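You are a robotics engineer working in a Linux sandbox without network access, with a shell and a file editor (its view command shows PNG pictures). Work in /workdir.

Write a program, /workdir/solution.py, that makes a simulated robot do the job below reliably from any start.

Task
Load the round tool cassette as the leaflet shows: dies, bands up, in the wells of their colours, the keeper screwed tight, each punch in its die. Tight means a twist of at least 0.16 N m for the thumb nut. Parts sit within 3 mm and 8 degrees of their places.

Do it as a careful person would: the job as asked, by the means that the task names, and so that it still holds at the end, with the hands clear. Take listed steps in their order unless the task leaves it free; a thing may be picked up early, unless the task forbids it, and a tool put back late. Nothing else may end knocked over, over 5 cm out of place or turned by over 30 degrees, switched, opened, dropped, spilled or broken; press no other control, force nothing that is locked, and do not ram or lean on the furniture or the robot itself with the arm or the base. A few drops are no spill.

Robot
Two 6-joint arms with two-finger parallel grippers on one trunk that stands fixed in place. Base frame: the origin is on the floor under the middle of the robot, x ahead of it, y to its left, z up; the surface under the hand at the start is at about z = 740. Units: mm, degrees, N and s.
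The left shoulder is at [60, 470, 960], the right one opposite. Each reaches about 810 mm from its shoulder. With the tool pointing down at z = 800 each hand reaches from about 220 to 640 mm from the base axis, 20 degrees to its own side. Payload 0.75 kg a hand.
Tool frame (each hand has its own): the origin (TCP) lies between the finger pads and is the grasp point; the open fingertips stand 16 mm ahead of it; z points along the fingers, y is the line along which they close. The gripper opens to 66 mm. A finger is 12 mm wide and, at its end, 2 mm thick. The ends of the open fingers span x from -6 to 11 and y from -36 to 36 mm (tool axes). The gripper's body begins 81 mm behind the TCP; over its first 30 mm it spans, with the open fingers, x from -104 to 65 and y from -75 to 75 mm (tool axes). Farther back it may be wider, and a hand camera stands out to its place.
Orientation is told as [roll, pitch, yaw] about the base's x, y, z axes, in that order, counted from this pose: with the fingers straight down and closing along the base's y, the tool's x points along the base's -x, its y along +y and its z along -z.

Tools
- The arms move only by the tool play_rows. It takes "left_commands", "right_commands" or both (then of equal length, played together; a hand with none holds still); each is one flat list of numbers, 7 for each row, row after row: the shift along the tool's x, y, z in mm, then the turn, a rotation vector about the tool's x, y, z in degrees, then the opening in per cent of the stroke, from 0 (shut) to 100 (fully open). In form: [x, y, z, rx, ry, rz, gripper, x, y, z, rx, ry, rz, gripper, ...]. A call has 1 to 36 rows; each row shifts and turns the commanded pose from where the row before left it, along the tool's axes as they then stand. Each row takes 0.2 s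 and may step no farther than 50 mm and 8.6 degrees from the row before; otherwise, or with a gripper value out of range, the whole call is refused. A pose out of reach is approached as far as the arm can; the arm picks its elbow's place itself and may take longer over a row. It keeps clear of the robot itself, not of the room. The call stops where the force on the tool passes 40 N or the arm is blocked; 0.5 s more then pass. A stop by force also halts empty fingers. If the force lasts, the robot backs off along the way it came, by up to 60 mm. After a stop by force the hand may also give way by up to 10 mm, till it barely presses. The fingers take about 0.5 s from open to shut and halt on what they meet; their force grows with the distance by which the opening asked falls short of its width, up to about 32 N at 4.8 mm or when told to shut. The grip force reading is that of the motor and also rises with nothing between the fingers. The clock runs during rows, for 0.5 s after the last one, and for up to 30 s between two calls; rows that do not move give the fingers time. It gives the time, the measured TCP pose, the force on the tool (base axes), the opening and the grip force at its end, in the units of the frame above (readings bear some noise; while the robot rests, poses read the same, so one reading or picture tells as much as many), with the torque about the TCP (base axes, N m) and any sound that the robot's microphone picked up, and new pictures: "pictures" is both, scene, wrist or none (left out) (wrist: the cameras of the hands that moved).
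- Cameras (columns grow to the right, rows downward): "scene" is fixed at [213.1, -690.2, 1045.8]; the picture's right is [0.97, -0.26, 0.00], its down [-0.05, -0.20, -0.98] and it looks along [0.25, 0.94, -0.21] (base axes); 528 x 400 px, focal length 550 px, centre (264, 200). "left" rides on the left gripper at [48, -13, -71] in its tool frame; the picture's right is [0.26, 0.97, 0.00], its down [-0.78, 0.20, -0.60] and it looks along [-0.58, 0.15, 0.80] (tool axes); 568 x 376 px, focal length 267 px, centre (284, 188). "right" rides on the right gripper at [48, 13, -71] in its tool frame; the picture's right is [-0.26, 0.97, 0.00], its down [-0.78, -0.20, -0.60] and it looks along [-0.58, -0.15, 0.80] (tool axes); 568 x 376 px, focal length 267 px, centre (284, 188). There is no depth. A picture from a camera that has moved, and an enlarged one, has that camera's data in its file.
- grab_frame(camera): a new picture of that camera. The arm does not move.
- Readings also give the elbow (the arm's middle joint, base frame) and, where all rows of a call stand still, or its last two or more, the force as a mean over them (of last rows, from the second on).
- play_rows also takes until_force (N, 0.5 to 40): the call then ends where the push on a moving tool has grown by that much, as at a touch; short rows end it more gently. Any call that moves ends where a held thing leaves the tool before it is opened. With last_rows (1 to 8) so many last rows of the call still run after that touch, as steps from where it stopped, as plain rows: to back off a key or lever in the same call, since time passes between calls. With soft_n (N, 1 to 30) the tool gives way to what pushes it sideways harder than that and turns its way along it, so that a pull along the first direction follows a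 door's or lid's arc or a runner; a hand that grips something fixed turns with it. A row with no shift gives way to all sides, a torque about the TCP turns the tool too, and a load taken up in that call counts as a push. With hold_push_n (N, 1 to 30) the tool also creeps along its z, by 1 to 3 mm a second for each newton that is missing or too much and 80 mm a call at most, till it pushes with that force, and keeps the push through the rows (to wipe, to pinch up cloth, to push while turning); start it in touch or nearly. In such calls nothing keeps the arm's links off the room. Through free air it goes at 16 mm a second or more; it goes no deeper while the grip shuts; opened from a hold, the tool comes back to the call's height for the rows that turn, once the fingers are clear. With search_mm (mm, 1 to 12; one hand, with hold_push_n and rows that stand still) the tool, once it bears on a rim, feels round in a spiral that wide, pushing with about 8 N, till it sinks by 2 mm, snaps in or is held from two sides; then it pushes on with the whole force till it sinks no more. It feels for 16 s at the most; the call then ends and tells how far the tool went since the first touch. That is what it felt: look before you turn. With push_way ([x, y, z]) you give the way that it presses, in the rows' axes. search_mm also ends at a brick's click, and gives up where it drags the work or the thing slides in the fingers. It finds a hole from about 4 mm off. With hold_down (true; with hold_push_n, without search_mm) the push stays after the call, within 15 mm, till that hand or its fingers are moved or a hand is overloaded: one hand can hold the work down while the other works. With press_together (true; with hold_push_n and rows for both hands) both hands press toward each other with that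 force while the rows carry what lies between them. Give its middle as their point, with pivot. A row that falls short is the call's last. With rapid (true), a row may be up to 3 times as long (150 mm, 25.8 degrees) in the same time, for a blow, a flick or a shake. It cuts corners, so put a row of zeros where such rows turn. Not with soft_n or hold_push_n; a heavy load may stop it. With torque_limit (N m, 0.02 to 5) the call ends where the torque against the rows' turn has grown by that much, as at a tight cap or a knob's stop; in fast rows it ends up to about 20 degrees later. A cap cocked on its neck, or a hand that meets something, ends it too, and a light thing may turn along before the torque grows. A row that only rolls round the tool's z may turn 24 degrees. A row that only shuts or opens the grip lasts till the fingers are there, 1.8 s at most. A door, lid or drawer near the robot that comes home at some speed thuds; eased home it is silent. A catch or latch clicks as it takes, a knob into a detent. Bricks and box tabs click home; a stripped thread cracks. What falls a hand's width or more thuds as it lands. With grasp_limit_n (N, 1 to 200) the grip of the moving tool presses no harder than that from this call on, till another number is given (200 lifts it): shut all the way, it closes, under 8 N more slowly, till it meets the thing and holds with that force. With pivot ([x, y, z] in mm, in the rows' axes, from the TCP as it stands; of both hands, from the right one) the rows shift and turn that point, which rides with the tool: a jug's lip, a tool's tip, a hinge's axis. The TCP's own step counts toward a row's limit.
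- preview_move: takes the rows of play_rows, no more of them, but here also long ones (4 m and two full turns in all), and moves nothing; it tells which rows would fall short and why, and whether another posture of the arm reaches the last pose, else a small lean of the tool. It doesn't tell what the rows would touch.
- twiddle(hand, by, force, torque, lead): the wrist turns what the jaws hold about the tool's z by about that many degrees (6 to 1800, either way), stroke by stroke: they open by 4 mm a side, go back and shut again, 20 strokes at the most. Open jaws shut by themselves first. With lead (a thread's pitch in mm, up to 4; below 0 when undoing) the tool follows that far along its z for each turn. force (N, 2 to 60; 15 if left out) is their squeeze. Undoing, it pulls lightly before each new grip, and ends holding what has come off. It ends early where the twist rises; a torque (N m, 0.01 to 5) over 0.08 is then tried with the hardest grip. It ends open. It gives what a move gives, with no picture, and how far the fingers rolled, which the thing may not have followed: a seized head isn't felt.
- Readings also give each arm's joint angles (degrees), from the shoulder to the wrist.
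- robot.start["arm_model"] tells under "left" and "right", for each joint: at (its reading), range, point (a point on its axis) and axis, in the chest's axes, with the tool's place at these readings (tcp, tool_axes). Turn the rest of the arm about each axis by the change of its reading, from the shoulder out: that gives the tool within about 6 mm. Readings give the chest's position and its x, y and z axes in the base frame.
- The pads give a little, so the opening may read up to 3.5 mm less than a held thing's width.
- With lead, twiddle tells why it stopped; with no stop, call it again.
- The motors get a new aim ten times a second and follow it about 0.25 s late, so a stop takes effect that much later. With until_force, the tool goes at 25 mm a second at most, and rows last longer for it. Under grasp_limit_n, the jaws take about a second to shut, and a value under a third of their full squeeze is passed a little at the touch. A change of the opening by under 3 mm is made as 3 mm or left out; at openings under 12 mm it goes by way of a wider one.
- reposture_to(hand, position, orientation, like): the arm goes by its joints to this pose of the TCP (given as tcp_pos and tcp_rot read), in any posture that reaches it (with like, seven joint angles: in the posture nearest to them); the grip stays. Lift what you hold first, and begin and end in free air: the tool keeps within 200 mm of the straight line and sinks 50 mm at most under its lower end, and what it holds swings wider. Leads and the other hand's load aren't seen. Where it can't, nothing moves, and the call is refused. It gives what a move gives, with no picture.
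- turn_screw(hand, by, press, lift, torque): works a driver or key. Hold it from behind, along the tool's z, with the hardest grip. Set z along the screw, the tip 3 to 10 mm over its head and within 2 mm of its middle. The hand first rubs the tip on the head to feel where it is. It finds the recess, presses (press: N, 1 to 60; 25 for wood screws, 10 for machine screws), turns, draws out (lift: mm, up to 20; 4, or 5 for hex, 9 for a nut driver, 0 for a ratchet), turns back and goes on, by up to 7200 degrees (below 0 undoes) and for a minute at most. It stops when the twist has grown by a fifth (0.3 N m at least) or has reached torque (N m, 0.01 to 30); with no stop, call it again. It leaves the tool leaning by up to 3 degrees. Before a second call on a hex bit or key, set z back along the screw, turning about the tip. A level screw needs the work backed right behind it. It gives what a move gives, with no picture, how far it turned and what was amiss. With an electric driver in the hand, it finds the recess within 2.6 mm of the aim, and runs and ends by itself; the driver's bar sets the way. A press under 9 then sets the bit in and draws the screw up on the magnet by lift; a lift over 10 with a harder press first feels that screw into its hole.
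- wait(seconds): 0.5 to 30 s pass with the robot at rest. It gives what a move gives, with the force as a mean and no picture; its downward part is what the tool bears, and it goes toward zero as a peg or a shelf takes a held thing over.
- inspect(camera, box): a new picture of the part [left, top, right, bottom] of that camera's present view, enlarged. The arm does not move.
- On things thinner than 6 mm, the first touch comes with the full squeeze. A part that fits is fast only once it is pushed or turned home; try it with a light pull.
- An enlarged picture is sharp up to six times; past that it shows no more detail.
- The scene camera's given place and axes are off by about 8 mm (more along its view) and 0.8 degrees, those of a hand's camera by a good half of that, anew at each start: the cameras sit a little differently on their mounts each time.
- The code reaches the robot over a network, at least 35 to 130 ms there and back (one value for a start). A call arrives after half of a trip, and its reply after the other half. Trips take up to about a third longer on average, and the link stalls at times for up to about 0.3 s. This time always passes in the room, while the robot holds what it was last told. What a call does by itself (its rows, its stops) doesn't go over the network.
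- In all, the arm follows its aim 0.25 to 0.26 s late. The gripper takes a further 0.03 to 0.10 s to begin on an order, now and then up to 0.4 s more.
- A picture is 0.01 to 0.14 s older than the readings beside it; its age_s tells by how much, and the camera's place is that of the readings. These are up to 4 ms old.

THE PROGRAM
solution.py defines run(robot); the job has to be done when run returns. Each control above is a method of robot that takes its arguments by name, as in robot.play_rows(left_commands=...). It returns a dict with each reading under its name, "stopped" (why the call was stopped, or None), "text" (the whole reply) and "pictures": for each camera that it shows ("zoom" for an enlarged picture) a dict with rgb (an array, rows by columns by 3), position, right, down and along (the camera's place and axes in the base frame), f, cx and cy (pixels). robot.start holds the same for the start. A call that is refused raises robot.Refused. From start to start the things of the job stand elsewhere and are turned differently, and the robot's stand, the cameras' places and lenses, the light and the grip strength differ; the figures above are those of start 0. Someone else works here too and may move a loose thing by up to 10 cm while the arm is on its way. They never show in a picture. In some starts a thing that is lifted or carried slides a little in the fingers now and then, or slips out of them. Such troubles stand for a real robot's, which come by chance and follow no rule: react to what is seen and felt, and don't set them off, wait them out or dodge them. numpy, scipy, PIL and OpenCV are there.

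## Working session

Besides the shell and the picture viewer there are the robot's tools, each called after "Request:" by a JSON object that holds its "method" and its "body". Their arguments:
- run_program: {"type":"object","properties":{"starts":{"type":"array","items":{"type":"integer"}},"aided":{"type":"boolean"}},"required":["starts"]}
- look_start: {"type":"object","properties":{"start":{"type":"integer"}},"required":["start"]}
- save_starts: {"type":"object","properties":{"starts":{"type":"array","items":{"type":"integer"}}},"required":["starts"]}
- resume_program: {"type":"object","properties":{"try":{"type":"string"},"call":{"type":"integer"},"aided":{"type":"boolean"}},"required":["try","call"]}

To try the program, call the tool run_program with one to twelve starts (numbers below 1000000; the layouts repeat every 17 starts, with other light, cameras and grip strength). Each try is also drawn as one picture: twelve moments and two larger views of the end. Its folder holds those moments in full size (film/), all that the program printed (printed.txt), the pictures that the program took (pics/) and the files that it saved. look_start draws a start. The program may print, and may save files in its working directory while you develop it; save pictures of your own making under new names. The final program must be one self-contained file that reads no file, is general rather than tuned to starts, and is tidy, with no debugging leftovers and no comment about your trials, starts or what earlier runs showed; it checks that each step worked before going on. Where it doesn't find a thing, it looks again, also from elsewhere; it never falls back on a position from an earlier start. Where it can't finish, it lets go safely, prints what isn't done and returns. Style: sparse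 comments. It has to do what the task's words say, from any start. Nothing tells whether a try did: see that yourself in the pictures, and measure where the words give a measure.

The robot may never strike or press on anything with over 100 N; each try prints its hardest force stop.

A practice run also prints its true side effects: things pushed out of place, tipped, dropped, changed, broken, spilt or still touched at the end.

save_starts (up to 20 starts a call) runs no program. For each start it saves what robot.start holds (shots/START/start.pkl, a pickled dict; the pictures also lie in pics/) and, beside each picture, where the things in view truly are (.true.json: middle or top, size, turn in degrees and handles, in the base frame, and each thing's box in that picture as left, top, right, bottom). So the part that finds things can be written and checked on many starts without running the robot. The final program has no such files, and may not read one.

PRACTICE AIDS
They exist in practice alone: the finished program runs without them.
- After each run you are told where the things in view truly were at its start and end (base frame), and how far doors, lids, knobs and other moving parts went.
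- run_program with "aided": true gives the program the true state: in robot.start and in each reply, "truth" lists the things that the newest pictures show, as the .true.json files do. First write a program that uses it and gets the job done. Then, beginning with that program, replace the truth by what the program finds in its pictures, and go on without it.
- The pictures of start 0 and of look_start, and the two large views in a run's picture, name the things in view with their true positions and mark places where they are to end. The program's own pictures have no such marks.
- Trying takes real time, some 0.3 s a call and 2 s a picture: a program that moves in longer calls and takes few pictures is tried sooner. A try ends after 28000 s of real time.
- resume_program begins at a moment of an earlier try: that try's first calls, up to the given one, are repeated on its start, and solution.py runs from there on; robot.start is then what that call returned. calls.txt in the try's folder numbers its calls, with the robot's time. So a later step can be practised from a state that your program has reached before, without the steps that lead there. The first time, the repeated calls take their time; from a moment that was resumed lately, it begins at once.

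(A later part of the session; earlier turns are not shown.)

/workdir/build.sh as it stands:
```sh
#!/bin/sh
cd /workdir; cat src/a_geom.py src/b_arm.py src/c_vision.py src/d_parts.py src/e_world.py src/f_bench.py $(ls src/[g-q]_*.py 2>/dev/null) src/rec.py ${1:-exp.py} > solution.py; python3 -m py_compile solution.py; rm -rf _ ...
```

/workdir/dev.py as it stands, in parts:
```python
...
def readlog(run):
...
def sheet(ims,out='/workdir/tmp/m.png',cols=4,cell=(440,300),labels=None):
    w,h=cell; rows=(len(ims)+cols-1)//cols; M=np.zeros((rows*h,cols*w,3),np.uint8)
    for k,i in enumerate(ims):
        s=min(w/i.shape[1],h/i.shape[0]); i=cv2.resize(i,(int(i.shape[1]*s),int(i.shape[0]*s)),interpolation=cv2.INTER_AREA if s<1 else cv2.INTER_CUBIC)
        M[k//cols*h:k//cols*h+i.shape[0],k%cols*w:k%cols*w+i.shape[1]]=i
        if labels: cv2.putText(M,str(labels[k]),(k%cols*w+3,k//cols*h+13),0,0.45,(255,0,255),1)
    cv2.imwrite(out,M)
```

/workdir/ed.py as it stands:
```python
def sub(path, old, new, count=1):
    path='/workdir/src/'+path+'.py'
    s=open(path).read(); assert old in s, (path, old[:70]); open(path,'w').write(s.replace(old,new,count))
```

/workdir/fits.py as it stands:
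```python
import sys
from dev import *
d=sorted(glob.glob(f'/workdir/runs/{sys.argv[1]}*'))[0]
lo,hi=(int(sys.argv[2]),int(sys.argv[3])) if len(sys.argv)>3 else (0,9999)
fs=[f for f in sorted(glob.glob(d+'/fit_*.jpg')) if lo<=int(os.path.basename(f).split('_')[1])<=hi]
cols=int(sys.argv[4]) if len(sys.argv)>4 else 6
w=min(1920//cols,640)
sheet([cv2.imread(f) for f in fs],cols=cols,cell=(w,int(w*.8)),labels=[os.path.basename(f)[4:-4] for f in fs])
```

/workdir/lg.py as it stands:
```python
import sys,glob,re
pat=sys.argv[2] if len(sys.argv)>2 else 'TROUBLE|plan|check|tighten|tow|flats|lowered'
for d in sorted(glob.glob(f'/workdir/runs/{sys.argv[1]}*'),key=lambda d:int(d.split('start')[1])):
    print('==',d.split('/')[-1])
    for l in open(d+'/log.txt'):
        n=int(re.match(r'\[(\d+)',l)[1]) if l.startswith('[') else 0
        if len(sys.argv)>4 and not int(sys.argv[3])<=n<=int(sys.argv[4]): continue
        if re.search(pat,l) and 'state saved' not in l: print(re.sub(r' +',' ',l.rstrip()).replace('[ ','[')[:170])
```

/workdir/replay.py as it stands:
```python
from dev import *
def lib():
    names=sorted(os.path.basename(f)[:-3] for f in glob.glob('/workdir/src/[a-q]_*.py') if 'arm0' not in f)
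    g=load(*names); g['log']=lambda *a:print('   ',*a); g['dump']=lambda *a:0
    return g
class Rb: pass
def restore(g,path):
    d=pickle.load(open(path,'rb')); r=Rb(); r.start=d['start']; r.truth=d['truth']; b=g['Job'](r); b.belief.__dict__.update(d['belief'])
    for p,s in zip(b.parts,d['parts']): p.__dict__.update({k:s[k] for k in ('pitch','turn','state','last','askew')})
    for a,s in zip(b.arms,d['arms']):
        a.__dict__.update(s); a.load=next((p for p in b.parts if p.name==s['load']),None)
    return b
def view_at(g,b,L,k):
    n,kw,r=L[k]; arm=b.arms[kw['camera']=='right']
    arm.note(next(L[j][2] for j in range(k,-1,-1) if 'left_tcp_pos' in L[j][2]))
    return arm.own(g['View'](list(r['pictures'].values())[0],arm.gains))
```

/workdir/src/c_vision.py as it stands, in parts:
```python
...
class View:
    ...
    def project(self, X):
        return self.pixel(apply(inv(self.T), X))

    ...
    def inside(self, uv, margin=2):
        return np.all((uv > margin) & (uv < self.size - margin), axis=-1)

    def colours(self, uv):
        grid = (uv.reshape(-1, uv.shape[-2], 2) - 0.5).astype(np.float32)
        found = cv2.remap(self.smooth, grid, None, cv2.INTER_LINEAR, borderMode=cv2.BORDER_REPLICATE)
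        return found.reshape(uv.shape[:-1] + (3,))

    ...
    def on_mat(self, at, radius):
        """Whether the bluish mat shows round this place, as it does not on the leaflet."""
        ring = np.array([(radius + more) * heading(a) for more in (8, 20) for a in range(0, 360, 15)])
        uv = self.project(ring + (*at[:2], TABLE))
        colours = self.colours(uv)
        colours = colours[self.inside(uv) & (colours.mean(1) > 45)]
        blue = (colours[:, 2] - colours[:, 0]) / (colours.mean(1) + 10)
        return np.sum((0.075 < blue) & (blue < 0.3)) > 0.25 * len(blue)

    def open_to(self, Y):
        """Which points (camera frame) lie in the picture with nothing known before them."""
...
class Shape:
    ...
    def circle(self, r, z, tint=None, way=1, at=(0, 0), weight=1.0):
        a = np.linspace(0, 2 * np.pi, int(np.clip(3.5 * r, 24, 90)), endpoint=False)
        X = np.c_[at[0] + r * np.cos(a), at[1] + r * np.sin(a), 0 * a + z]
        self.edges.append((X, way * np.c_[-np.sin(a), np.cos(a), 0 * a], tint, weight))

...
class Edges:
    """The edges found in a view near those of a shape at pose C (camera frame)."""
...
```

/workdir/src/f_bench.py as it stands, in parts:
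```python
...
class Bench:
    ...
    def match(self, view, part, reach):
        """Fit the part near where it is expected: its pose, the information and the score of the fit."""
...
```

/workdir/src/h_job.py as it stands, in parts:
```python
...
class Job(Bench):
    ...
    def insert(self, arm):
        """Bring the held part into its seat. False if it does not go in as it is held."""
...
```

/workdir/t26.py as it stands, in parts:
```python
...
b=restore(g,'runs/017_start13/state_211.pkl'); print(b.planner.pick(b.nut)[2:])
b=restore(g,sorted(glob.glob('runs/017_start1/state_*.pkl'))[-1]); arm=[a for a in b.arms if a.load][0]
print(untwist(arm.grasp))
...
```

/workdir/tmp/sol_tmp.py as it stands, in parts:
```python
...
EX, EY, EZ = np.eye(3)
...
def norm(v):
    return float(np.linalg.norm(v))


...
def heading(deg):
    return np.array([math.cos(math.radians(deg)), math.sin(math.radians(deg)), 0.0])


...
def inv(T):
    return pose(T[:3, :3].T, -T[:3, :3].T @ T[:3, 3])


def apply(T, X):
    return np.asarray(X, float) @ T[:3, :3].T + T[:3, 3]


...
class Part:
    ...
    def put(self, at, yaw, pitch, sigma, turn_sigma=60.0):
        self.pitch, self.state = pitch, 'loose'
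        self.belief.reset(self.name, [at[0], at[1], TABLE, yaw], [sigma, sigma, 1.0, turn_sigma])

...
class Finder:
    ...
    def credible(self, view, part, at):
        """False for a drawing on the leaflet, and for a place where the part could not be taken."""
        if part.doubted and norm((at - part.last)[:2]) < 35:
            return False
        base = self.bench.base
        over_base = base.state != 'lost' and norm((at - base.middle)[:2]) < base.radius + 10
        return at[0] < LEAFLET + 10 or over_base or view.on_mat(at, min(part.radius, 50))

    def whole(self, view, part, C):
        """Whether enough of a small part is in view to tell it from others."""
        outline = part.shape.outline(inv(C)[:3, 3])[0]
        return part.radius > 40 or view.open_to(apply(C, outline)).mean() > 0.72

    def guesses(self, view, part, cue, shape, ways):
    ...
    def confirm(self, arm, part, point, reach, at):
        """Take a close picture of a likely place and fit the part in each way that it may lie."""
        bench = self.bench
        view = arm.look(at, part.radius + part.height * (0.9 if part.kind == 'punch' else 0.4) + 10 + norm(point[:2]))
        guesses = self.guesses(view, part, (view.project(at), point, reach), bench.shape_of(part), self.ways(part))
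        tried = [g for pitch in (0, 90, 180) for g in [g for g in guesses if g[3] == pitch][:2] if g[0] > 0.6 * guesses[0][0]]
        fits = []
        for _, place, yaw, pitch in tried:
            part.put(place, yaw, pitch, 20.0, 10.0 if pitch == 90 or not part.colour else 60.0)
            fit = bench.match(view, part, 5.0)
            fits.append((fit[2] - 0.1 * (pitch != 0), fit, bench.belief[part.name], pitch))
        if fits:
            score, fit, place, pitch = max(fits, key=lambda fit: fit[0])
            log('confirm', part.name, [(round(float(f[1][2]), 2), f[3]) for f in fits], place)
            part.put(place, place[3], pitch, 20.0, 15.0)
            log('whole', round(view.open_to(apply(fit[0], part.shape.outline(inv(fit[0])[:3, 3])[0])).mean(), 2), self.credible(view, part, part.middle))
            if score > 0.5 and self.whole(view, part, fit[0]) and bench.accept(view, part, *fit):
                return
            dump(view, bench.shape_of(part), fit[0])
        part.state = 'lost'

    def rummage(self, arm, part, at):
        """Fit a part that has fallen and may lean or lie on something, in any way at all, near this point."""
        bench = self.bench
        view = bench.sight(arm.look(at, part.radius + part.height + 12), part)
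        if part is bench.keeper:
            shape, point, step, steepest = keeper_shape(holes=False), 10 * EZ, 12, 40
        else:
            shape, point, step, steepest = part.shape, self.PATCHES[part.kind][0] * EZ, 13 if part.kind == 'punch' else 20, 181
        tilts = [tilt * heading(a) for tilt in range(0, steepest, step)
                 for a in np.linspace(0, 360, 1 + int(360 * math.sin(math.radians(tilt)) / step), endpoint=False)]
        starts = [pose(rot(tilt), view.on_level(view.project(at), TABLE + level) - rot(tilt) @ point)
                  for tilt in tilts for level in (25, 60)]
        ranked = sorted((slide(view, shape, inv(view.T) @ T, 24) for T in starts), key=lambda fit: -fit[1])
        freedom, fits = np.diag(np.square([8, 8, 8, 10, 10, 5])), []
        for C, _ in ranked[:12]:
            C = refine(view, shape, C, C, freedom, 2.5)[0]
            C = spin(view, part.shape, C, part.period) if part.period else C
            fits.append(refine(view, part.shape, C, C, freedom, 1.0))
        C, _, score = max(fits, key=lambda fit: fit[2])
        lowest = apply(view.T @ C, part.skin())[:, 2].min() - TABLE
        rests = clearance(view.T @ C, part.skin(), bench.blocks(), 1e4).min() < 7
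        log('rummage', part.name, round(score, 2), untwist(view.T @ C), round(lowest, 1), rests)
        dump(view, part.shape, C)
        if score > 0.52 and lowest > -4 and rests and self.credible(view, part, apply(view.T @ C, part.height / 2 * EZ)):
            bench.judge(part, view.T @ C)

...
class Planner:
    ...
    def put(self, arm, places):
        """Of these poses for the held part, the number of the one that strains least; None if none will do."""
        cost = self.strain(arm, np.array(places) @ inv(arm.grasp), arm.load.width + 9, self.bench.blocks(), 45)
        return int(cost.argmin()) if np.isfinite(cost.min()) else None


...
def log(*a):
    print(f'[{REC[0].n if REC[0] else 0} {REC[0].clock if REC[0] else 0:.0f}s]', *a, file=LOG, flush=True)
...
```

```bash
cd /workdir && python3 fits.py 024_start9 33 34 2 && python3 lg.py 024_start9 '' 31 36;  python3 lg.py 024_start9 'TRUTH' 73 73
```

```text
== 024_start9
[31 23s] confirm red die [(0.68, 0), (0.11, 90), (0.11, 90), (0.48, 180)] [507.81 136.89 740. 0. ]
[31 23s] whole 0.63 True
[32 23s] confirm red die [(0.27, 90), (0.2, 90)] [610.78 -10.23 740. 216. ]
[32 23s] whole 1.0 True
[33 23s] confirm nut [(0.52, 90), (0.64, 90)] [580.06 -38.55 740. 36. ]
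[33 23s] whole 0.78 True
[33 23s] fit nut 90 0.64 miss [2.15 -1.91 0.12 1.81 -0.07 -0.02] surprise 0.5
[33 23s] travel left [270. 440. 1090.] level 89 room 125.7 rows 11
[34 28s] travel right [470. -130. 950.] level 89 room 130.1 rows 13
== 024_start9
[73 72s] TRUTH base [350.0, -37.0, 769.0] 36.0 0 | believed loose 0 [352.34 -37.24 768.75] 35
[73 72s] TRUTH stand [510.0, -185.0, 752.0] -90.0 0 | believed loose 0 [509.59 -185.72 752.34] -91
[73 72s] TRUTH red die [511.0, 141.0, 753.0] 86.0 0 | believed loose 0 [506.86 139.12 753.16] 4
[73 72s] TRUTH yellow die [576.0, 137.0, 753.0] 60.0 0 | believed loose 0 [573.51 134.66 753.01] 30
[73 72s] TRUTH blue die [516.0, 10.0, 753.0] 107.0 0 | believed loose 0 [519.33 8.31 752.95] 6
[73 72s] TRUTH keeper [311.0, -214.0, 748.0] -103.0 0 | believed loose 0 [310.73 -213.97 748.63] 16
[73 72s] TRUTH nut [511.0, -345.0, 748.0] 149.0 0 | believed loose 90 [586.19 -33.81 755.08] 38
[73 72s] TRUTH yellow punch [450.0, 149.0, 771.0] 113.0 0 | believed loose 0 [447.44 148.03 770.82] -2
[73 72s] TRUTH red punch [572.0, -12.0, 771.0] -166.0 0 | believed loose 0 [578.12 -13.85 770.7 ] -7
[73 72s] TRUTH blue punch [459.0, 47.0, 771.0] 166.0 0 | believed loose 0 [457.7 43.43 770.89] -5
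```

View /workdir/tmp/m.png

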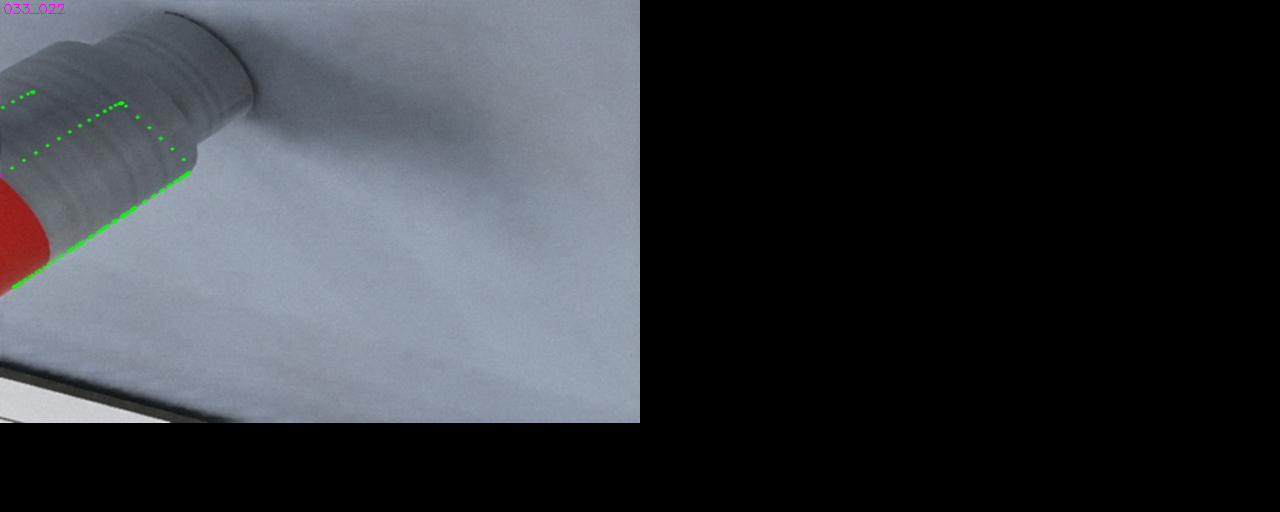

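```bash
cd /workdir && cat > t32.py <<'E'
from dev import *
import re, collections
res=collections.defaultdict(list)
for run in sorted(glob.glob('runs/02[04]*')):
    lines=[l for l in open(run+'/log.txt')]
    for i,l in enumerate(lines):
        m=re.match(r'\[(\d+) \d+s\] fit (nut|\w+ die|\w+ punch) (\d+) ([\d.]+)',l)
        if not m or float(m[4])<0.5: continue
        if 'whole' not in lines[i-1]: continue
        f=sorted(glob.glob(f'{run}/fit_{int(m[1]):03d}_*.jpg'))[0]
        im=cv2.imread(f).astype(float); b,g,r=np.moveaxis(im,-1,0)
        dots=((g>200)&(r<90)&(b<90))|((r>200)&(b>200)&(g<90))
        pts=np.argwhere(dots)[:,::-1].astype(np.int32)
        hull=np.zeros(dots.shape,np.uint8); cv2.fillConvexPoly(hull,cv2.convexHull(pts),1)
        hull=(hull>0)&~(cv2.dilate(dots.astype(np.uint8),np.ones((3,3)))>0)
        col='brass' if m[2]=='nut' else m[2].split()[0]
        a,c,least={'red': (r, g, 0.22), 'yellow': (np.minimum(r, 1.15 * g), b, 0.3), 'blue': (b, r, 0.2),'brass': (np.minimum(r, 1.7 * g), b, 0.18)}[col]
        res[m[2]].append((round(float((((a-c)/(a+c+25)>least)[hull]).mean()),2),run[5:],m[1],m[3],m[4]))
for k,v in res.items(): v.sort(); print(k,len(v),v[:4],v[-1][0])
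E
python3 t32.py; python3 lg.py 024_start8 '' 410 450 | cut -c1-150
```

```text
yellow die 9 [(0.09, '024_start1', '27', '0', '0.72'), (0.09, '024_start6', '9', '0', '0.77'), (0.1, '024_start4', '10', '0', '0.73'), (0.11, '024_start8', '125', '0', '0.65')] 0.17
blue die 8 [(0.12, '024_start8', '10', '0', '0.75'), (0.13, '024_start1', '15', '0', '0.77'), (0.13, '024_start5', '46', '0', '0.75'), (0.13, '024_start9', '38', '0', '0.67')] 0.18
red die 8 [(0.05, '024_start7', '38', '0', '0.75'), (0.11, '024_start6', '22', '0', '0.7'), (0.12, '024_start4', '26', '0', '0.73'), (0.12, '024_start5', '8', '0', '0.59')] 0.17
yellow punch 8 [(0.17, '024_start5', '55', '90', '0.69'), (0.18, '024_start4', '34', '0', '0.69'), (0.2, '024_start7', '24', '0', '0.76'), (0.21, '024_start6', '11', '0', '0.75')] 0.24
nut 10 [(0.12, '024_start9', '33', '90', '0.64'), (0.33, '024_start6', '10', '0', '0.83'), (0.36, '024_start7', '14', '0', '0.84'), (0.82, '024_start9', '187', '0', '0.81')] 0.98
blue punch 8 [(0.07, '024_start7', '34', '0', '0.53'), (0.18, '024_start0', '31', '0', '0.68'), (0.2, '024_start6', '33', '0', '0.73'), (0.21, '024_start1', '20', '0', '0.69')] 0.24
red punch 8 [(0.13, '024_start0', '60', '0', '0.65'), (0.14, '024_start1', '29', '0', '0.57'), (0.16, '024_start4', '40', '0', '0.66'), (0.17, '024_start5', '31', '0', '0.62')] 0.2
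== 024_start8
[410 607s] fit blue punch 0 0.72 miss [-0.25 0.84 0.29 -0.02 0.1 -1.41] surprise 0.9
[412 609s] fit blue punch 0 0.7 miss [0.29 0.28 -0.35 -0.06 0.06 0.07] surprise 0.8
[413 611s] at grip [-0.05 -1.66 -0.44]
[416 615s] TROUBLE right hand: stopped in row 5 (right hand): the held thing left the tool; the commanded pose is now the measured one
[418 619s] TRUTH blue punch [594.0, -210.0, 749.0] -160.0 90 | believed lost 0 [0. 0. 31.] 0
[418 619s] TRUTH base [384.0, 30.0, 769.0] 94.0 0 | believed loose 0 [384.95 32.15 769.28] 94
[418 619s] travel right [573.83 -223.67 925. ] level 0 room 29.1 rows 6
[421 622s] rummage blue punch 0.71 [586.73 -176.01 746.72 82.91 25.98 2.69] -1.0 True
[421 622s] travel right [560.97 -194.04 925. ] level 0 room 26.7 rows 5
[424 625s] confirm blue punch [(0.22, 0)] [661.35 -72.06 740. 0. ]
[424 625s] whole 1.0 True
[425 625s] rummage blue punch 0.69 [585.74 -176.31 748.67 87.14 28.69 4. ] -1.8 True
[425 625s] judge blue punch [-249.75 -170.21 -7.61 87.32 -47.72 -67.45] False
[425 625s] TRUTH blue punch [594.0, -210.0, 749.0] -160.0 90 | believed askew 0 [596.74 -205.28 747.74] -69
[425 625s] TRUTH base [384.0, 30.0, 769.0] 94.0 0 | believed loose 0 [384.95 32.15 769.28] 94
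[425 625s] plan blue punch right cost 57.4 lean -3 yaw 110 open 26.0 rest (array([270., -75., 749.]), 90)
[425 625s] travel right [580.08 -207.71 841.11] level 0 room 18.3 rows 11
[427 632s] check blue punch 0.73 [-0.58 -0.1 -0.15 -0.59 1.33 -0. ]
[427 632s] judge blue punch [-249.56 -170.25 -8.19 12.98 -89.71 12.87] False
[429 634s] check blue punch 0.15 [-1.67 -1.72 -1.78 -19.78 -6.07 0.75]
[429 634s] TROUBLE the blue punch is not seen where it was left
[431 638s] TRUTH blue punch [670.0, -209.0, 749.0] 144.0 90 | believed lost 0 [0. 0. 31.] 0
[431 638s] TRUTH base [384.0, 30.0, 769.0] 94.0 0 | believed loose 0 [384.95 32.15 769.28] 94
[431 638s] travel right [539.27 -202.12 918.15] level 0 room 39.7 rows 13
[434 642s] rummage blue punch 0.7 [692.51 -179.73 747.2 65.52 -61.44 10.75] -1.7 True
[434 642s] judge blue punch [-260.15 -276.53 -9.08 -0.06 -95.89 -62.07] False
[434 642s] TRUTH blue punch [670.0, -209.0, 749.0] 144.0 90 | believed askew 0 [674.15 -204.7 747.39] 54
[434 642s] TRUTH base [384.0, 30.0, 769.0] 94.0 0 | believed loose 0 [384.95 32.15 769.28] 94
[434 642s] plan blue punch right cost 19.4 lean -40 yaw -126 open 40.0 rest (array([330., 180., 740.]), 0)
[434 642s] travel right [669. -211.7 838.17] level 89 room 9.3 rows 23
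[436 651s] check blue punch 0.73 [0.77 0.73 0.49 0.35 0.27 -0.01]
[436 651s] judge blue punch [-260.05 -275.66 -8.31 -30.87 -85.47 -31.22] False
[438 653s] check blue punch 0.72 [0.11 0.21 -0.01 0.12 -0.06 0.01]
[438 653s] judge blue punch [-259.91 -275.51 -8.21 -30.81 -85.54 -31.1 ] False
[439 654s] at grip [1.06 -1.37 0.61]
[443 659s] held blue punch 0.66 [0.01 0.22 0.02 0.17 -0.46 -0. ] gap 16.8
[443 659s] travel right [300.71 155.28 823.91] level 136 room 6.2 rows 27
[445 666s] held blue punch 0.7 [0.11 -0.02 0.05 -0.06 0.01 0.02] gap 16.8
[447 670s] down [-2.31 -1.01 -0.99 -0.22 0.29 0.04]
```

```bash
cd /workdir && cat > t33.py <<'E'
from dev import *
L=readlog('024_start8'); ims=[];lab=[]
for k in range(410,440):
    n,kw,r=L[k]
    t={x['name']:x for x in r.get('truth') or ()}.get('blue piercing punch')
    print(k,n,r.get('right_tcp_pos'),r.get('right_force'),r.get('right_finger_gap'),t and (t['centre'],t['yaw'],t['tilt']))
    for v in (r.get('pictures') or {}).values(): ims.append(v['rgb'][...,::-1]); lab.append(k)
sheet(ims,cols=4,cell=(450,320),labels=lab)
E
python3 t33.py
```

```text
410 inspect None None None ([595.0, -216.0, 771.0], -73.0, 0)
411 play_rows [592.1, -219.3, 827.5] [-18.7, -8.1, 3.1] 39.9 ([595.0, -216.0, 771.0], -73.0, 0)
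412 inspect None None None ([595.0, -216.0, 771.0], -73.0, 0)
413 play_rows [594.9, -215.6, 797.6] [-16.8, -6.8, 3.7] 39.9 ([595.0, -216.0, 771.0], -73.0, 0)
414 play_rows [594.1, -216.9, 794.9] [-2.5, -1.6, 2.9] 39.9 ([595.0, -216.0, 771.0], -73.0, 0)
415 play_rows [594.2, -217.1, 794.8] [-5.8, -1.6, 3.1] 16.8 ([595.0, -215.0, 771.0], -73.0, 1)
416 play_rows [592.5, -219.8, 841.1] [-11.9, -4.5, -1.9] 0.0 ([594.0, -210.0, 749.0], -160.0, 90)
417 wait [592.8, -219.7, 841.5] [-9.7, -3.5, -0.6] 0.0 ([594.0, -210.0, 749.0], -160.0, 90)
418 play_rows [579.2, -232.4, 909.1] [21.6, 9.1, -1.9] 0.0 ([594.0, -210.0, 749.0], -160.0, 90)
419 play_rows [571.1, -233.3, 921.2] [-29.5, -15.3, -6.7] 65.7 ([594.0, -210.0, 749.0], -160.0, 90)
420 grab_frame None None None ([594.0, -210.0, 749.0], -160.0, 90)
421 inspect None None None ([594.0, -210.0, 749.0], -160.0, 90)
422 play_rows [559.9, -200.5, 925.9] [-29.2, -16.5, -5.3] 65.7 ([594.0, -210.0, 749.0], -160.0, 90)
423 grab_frame None None None ([594.0, -210.0, 749.0], -160.0, 90)
424 inspect None None None ([594.0, -210.0, 749.0], -160.0, 90)
425 inspect None None None ([594.0, -210.0, 749.0], -160.0, 90)
426 play_rows [579.3, -213.2, 844.9] [19.3, 12.4, -2.7] 25.8 ([594.0, -210.0, 749.0], -160.0, 90)
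427 inspect None None None ([594.0, -210.0, 749.0], -160.0, 90)
428 play_rows [586.5, -212.8, 782.1] [-21.2, -11.4, 4.6] 25.8 ([670.0, -209.0, 749.0], 144.0, 90)
429 inspect None None None ([670.0, -209.0, 749.0], 144.0, 90)
430 wait [586.9, -212.4, 782.3] [-18.3, -9.6, 4.0] 25.8 ([670.0, -209.0, 749.0], 144.0, 90)
431 play_rows [575.8, -214.7, 850.7] [23.9, 12.8, -3.6] 25.8 ([670.0, -209.0, 749.0], 144.0, 90)
432 play_rows [537.3, -208.4, 918.0] [17.3, 9.2, -2.7] 65.7 ([670.0, -209.0, 749.0], 144.0, 90)
433 grab_frame None None None ([670.0, -209.0, 749.0], 144.0, 90)
434 inspect None None None ([670.0, -209.0, 749.0], 144.0, 90)
435 play_rows [666.1, -215.1, 835.2] [-15.1, -4.7, 3.9] 39.9 ([670.0, -209.0, 749.0], 144.0, 90)
436 inspect None None None ([670.0, -209.0, 749.0], 144.0, 90)
437 play_rows [664.7, -213.1, 782.3] [-19.3, -4.4, 7.3] 39.9 ([670.0, -209.0, 749.0], 144.0, 90)
438 inspect None None None ([670.0, -209.0, 749.0], 144.0, 90)
439 play_rows [664.1, -213.8, 752.1] [-23.1, -5.6, 9.4] 39.6 ([670.0, -209.0, 749.0], 144.0, 90)
```

View /workdir/tmp/m.png

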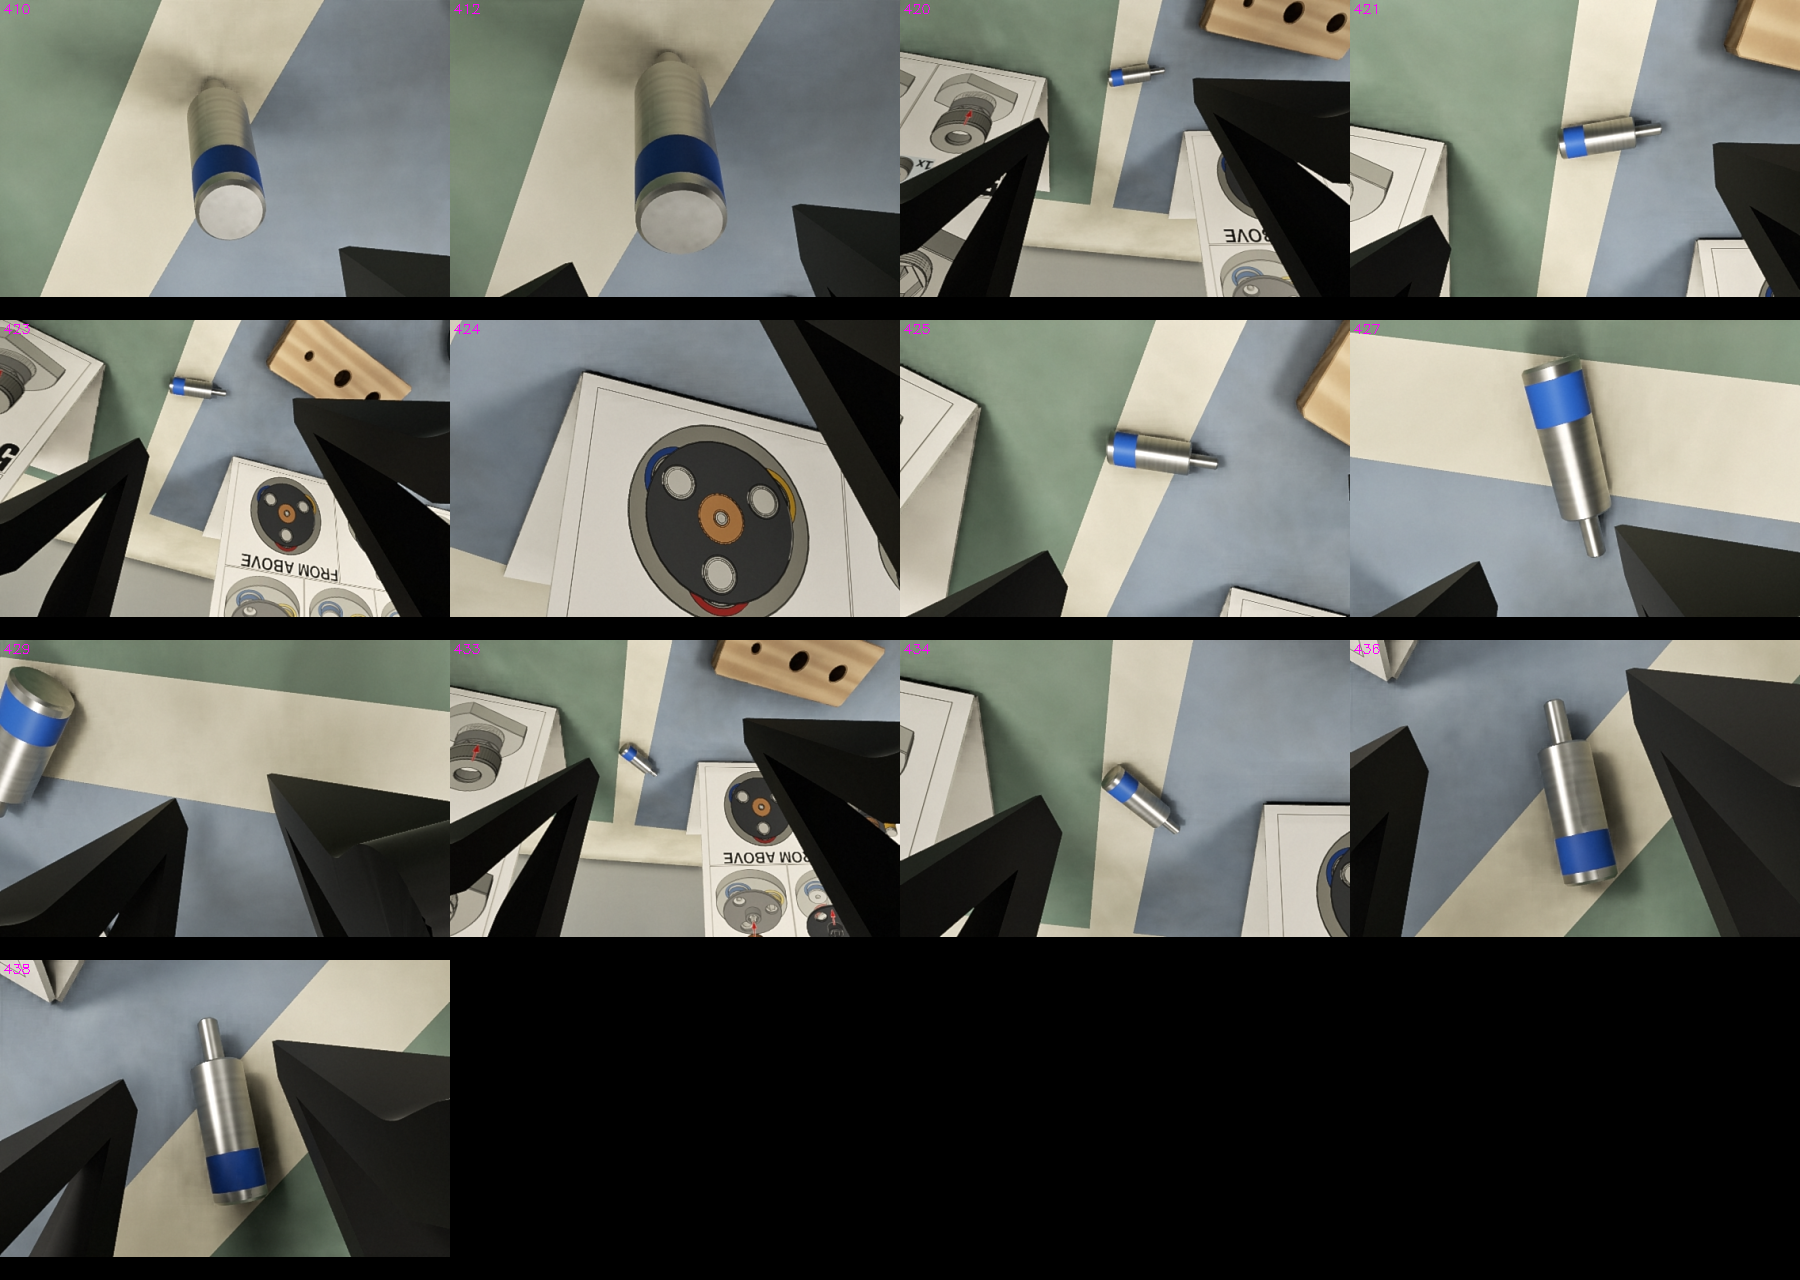

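```bash
cd /workdir && cat > t34.py <<'E'
from replay import *
import re, collections
g=lib(); g['log']=lambda *a:0
res=collections.defaultdict(list); mats=[]
for run in sorted(glob.glob('runs/02[04]*')):
    lines=[l for l in open(run+'/log.txt')]; L=None
    states=sorted(glob.glob(run+'/state_*.pkl'))
    for i,l in enumerate(lines):
        m=re.match(r'\[(\d+) \d+s\] confirm (nut|\w+ die|\w+ punch) (\[.*\)\]) \[(.*)\]',l)
        if not m: continue
        fits=eval(m[3]); sc,pitch=max(fits,key=lambda f:f[0]-0.1*(f[1]!=0))
        if sc-0.1*(pitch!=0)<0.45: continue
        k=int(m[1]); place=np.array(m[4].split(),float)
        if L is None: L=readlog(os.path.basename(run)+'/../'+os.path.basename(run))
        b=restore(g,next(s for s in states if int(s[-7:-4])>=k)); part=next(p for p in b.parts if p.name==m[2])
        v=view_at(g,b,L,k); v.arm.load=None
        part.put(place,place[3],pitch,20,10); C,info,score=b.match(v,part,5)
        e=g['Edges'](v,part.shape,C,5); sure=e.match(C,max(1,.2*v.f/C[2,3]))[1]
        t=next((x for j in range(k,min(k+200,len(L))) for x in L[j][2].get('truth') or () if g['np'] is not None and all(w in x['name'] for w in m[2].split()) and 'stand' not in x['name']),None)
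        ok=t is not None and np.linalg.norm((np.array(t['centre'])-part.middle)[:2])<25
        res[m[2].split()[-1],bool(ok)].append((round(float(sure[e.tinted].mean()),2) if e.tinted.any() else -1,int(e.tinted.sum()),round(score,2),run[5:],k,pitch))
for k,v in res.items(): v.sort(); print(k,len(v),v[:6] if k[1] else v[::-1][:8])
E
python3 t34.py
```

```text
Traceback (most recent call last):
  File "/workdir/t34.py", line 18, in <module>
    e=g['Edges'](v,part.shape,C,5); sure=e.match(C,max(1,.2*v.f/C[2,3]))[1]
                                         ~~~~~~~^^^^^^^^^^^^^^^^^^^^^^^^
  File "lib", line 600, in match
AttributeError: 'Edges' object has no attribute 'uv'
```

```bash
cd /workdir && sed -i 's/^        e=g\[.Edges.\](v,part.shape,C,5); sure/        e=g["Edges"](v,part.shape,C,5)\n        if not len(e.X): continue\n        sure/' t34.py && python3 t34.py
```

```text
('die', True) 52 [(0.0, 71, 0.18, '024_start9', 24, 0), (0.01, 71, 0.09, '020_start5', 8, 0), (0.01, 72, 0.09, '024_start5', 8, 0), (0.03, 70, 0.12, '024_start6', 9, 0), (0.72, 71, 0.73, '020_start3', 34, 0), (0.73, 70, 0.75, '024_start7', 38, 0)]
('punch', True) 44 [(0.08, 48, 0.26, '024_start7', 34, 0), (0.48, 50, 0.33, '024_start5', 31, 0), (0.57, 50, 0.56, '020_start3', 28, 0), (0.62, 48, 0.68, '024_start0', 31, 0), (0.65, 50, 0.72, '024_start6', 33, 0), (0.68, 48, 0.62, '020_start13', 32, 0)]
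('punch', False) 3 [(0.61, 50, 0.55, '020_start1', 27, 0), (0.57, 48, 0.44, '020_start1', 338, 0), (0.0, 10, 0.29, '024_start9', 18, 90)]
('nut', True) 15 [(0.63, 41, 0.72, '020_start13', 12, 0), (0.68, 41, 0.81, '024_start9', 187, 0), (0.73, 41, 0.78, '020_start14', 28, 0), (0.75, 39, 0.83, '024_start8', 44, 0), (0.76, 41, 0.75, '024_start0', 30, 0), (0.77, 26, 0.84, '024_start5', 184, 0)]
('die', False) 1 [(0.0, 71, 0.04, '020_start13', 9, 0)]
('nut', False) 3 [(0.0, 24, 0.0, '024_start5', 29, 90), (0.0, 19, 0.2, '024_start0', 17, 90), (-1, 0, 0.0, '024_start9', 33, 90)]
```

```bash
cd /workdir && cat > /tmp/e3.py <<'E'
import sys; sys.path.insert(0,'/workdir')
from ed import sub
sub('g_find','''    def whole(self, view, part, C):
        """Whether enough of a small part is in view to tell it from others."""
        outline = part.shape.outline(inv(C)[:3, 3])[0]
        return part.radius > 40 or view.open_to(apply(C, outline)).mean() > 0.72
''','''    def distinct(self, view, part, C, share):
        """Whether this share of a small part is in view, and its colour shows where it should."""
        if part.radius > 40:
            return True
        edges = Edges(view, part.shape, C, 5)
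        if len(edges.X) < share * len(part.shape.outline(inv(C)[:3, 3])[0]):
            return False
        sure = edges.match(C, max(1.0, 0.2 * view.f / C[2, 3]))[1][edges.tinted]
        log('distinct', part.name, round(sure.sum(), 1), len(sure))
        return sure.sum() > 0.3 * len(sure) + 2
''')
sub('g_find',"            log('whole', round(view.open_to(apply(fit[0], part.shape.outline(inv(fit[0])[:3, 3])[0])).mean(), 2), self.credible(view, part, part.middle))\n","")
sub('g_find','self.whole(view, part, fit[0])','self.distinct(view, part, fit[0], 0.72)')
sub('g_find','''        if score > 0.52 and lowest > -4 and rests and self.credible(view, part, apply(view.T @ C, part.height / 2 * EZ)):
''','''        if (score > 0.52 and lowest > -4 and rests and self.distinct(view, part, C, 0.3)
                and self.credible(view, part, apply(view.T @ C, part.height / 2 * EZ))):
''')
sub('c_vision','''        """Whether the bluish mat shows round this place, as it does not on the leaflet."""
        ring = np.array([(radius + more) * heading(a) for more in (8, 20) for a in range(0, 360, 15)])''','''        """Whether a bluish or green mat shows round this place, as it does not on the leaflet."""
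        ring = np.array([(radius + more) * heading(a) for more in (8, 18, 28) for a in range(0, 360, 15)])''')
sub('c_vision','''        blue = (colours[:, 2] - colours[:, 0]) / (colours.mean(1) + 10)
        return np.sum((0.075 < blue) & (blue < 0.3)) > 0.25 * len(blue)''','''        r, g, b = (colours / (colours.mean(1, keepdims=True) + 10)).T
        return np.sum(((0.075 < b - r) & (b - r < 0.3)) | (g - np.maximum(r, b) > 0.04)) > 0.25 * len(r)''')
E
python3 /tmp/e3.py; cat > t35.py <<'E'
from replay import *
g=lib()
for run,state,ks in (('024_start8',418,(420,423,433)),('020_start1',None,(19,20,21,22,23,24,25,26,27))):
    L=readlog(run+'/../'+run); b=restore(g,f'runs/{run}/state_{state}.pkl' if state else sorted(glob.glob(f'runs/{run}/state*'))[0]); ims=[]
    for k in ks:
        if L[k][0]!='grab_frame': continue
        v=view_at(g,b,L,k); im=np.clip(v.rgb,0,255).astype(np.uint8)[...,::-1].copy()
        for x in range(400,900,10):
            for y in range(-450,500,10):
                uv=v.project(np.array([x,y,740.]))
                if v.inside(uv): cv2.circle(im,tuple(int(c) for c in uv),1,(0,255,0) if v.on_mat(np.array([x,y,740.]),9) else (0,0,255),-1)
        ims.append(im); globals().setdefault('A',[]).append(im)
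sheet(A,cols=2,cell=(700,470))
E
python3 t35.py
```

```text
(no output)
```

View /workdir/tmp/m.png

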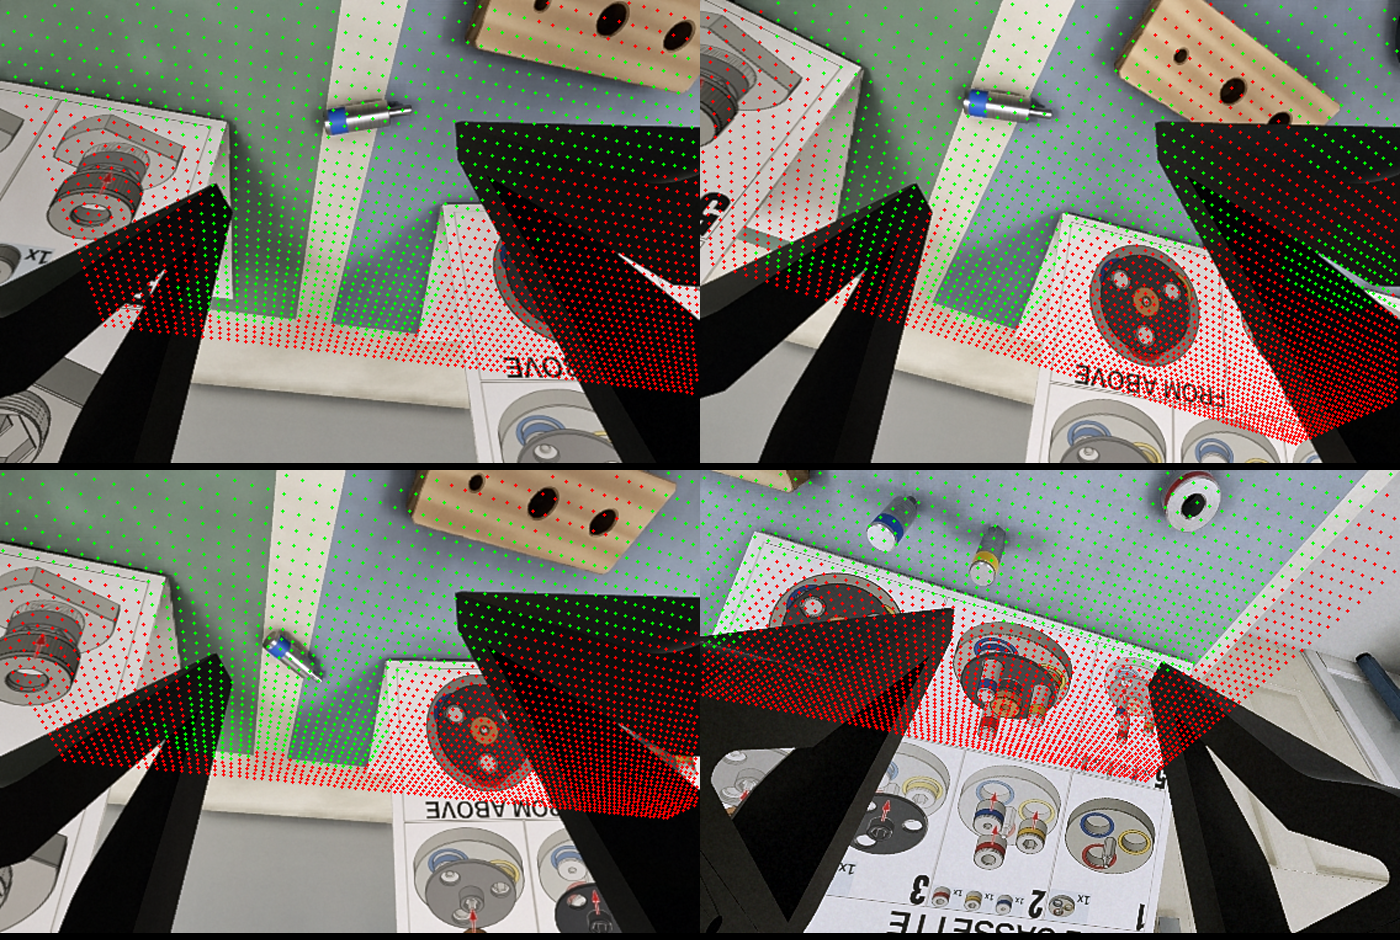

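```bash
cd /workdir && ./build.sh
```

```text
(no output)
```

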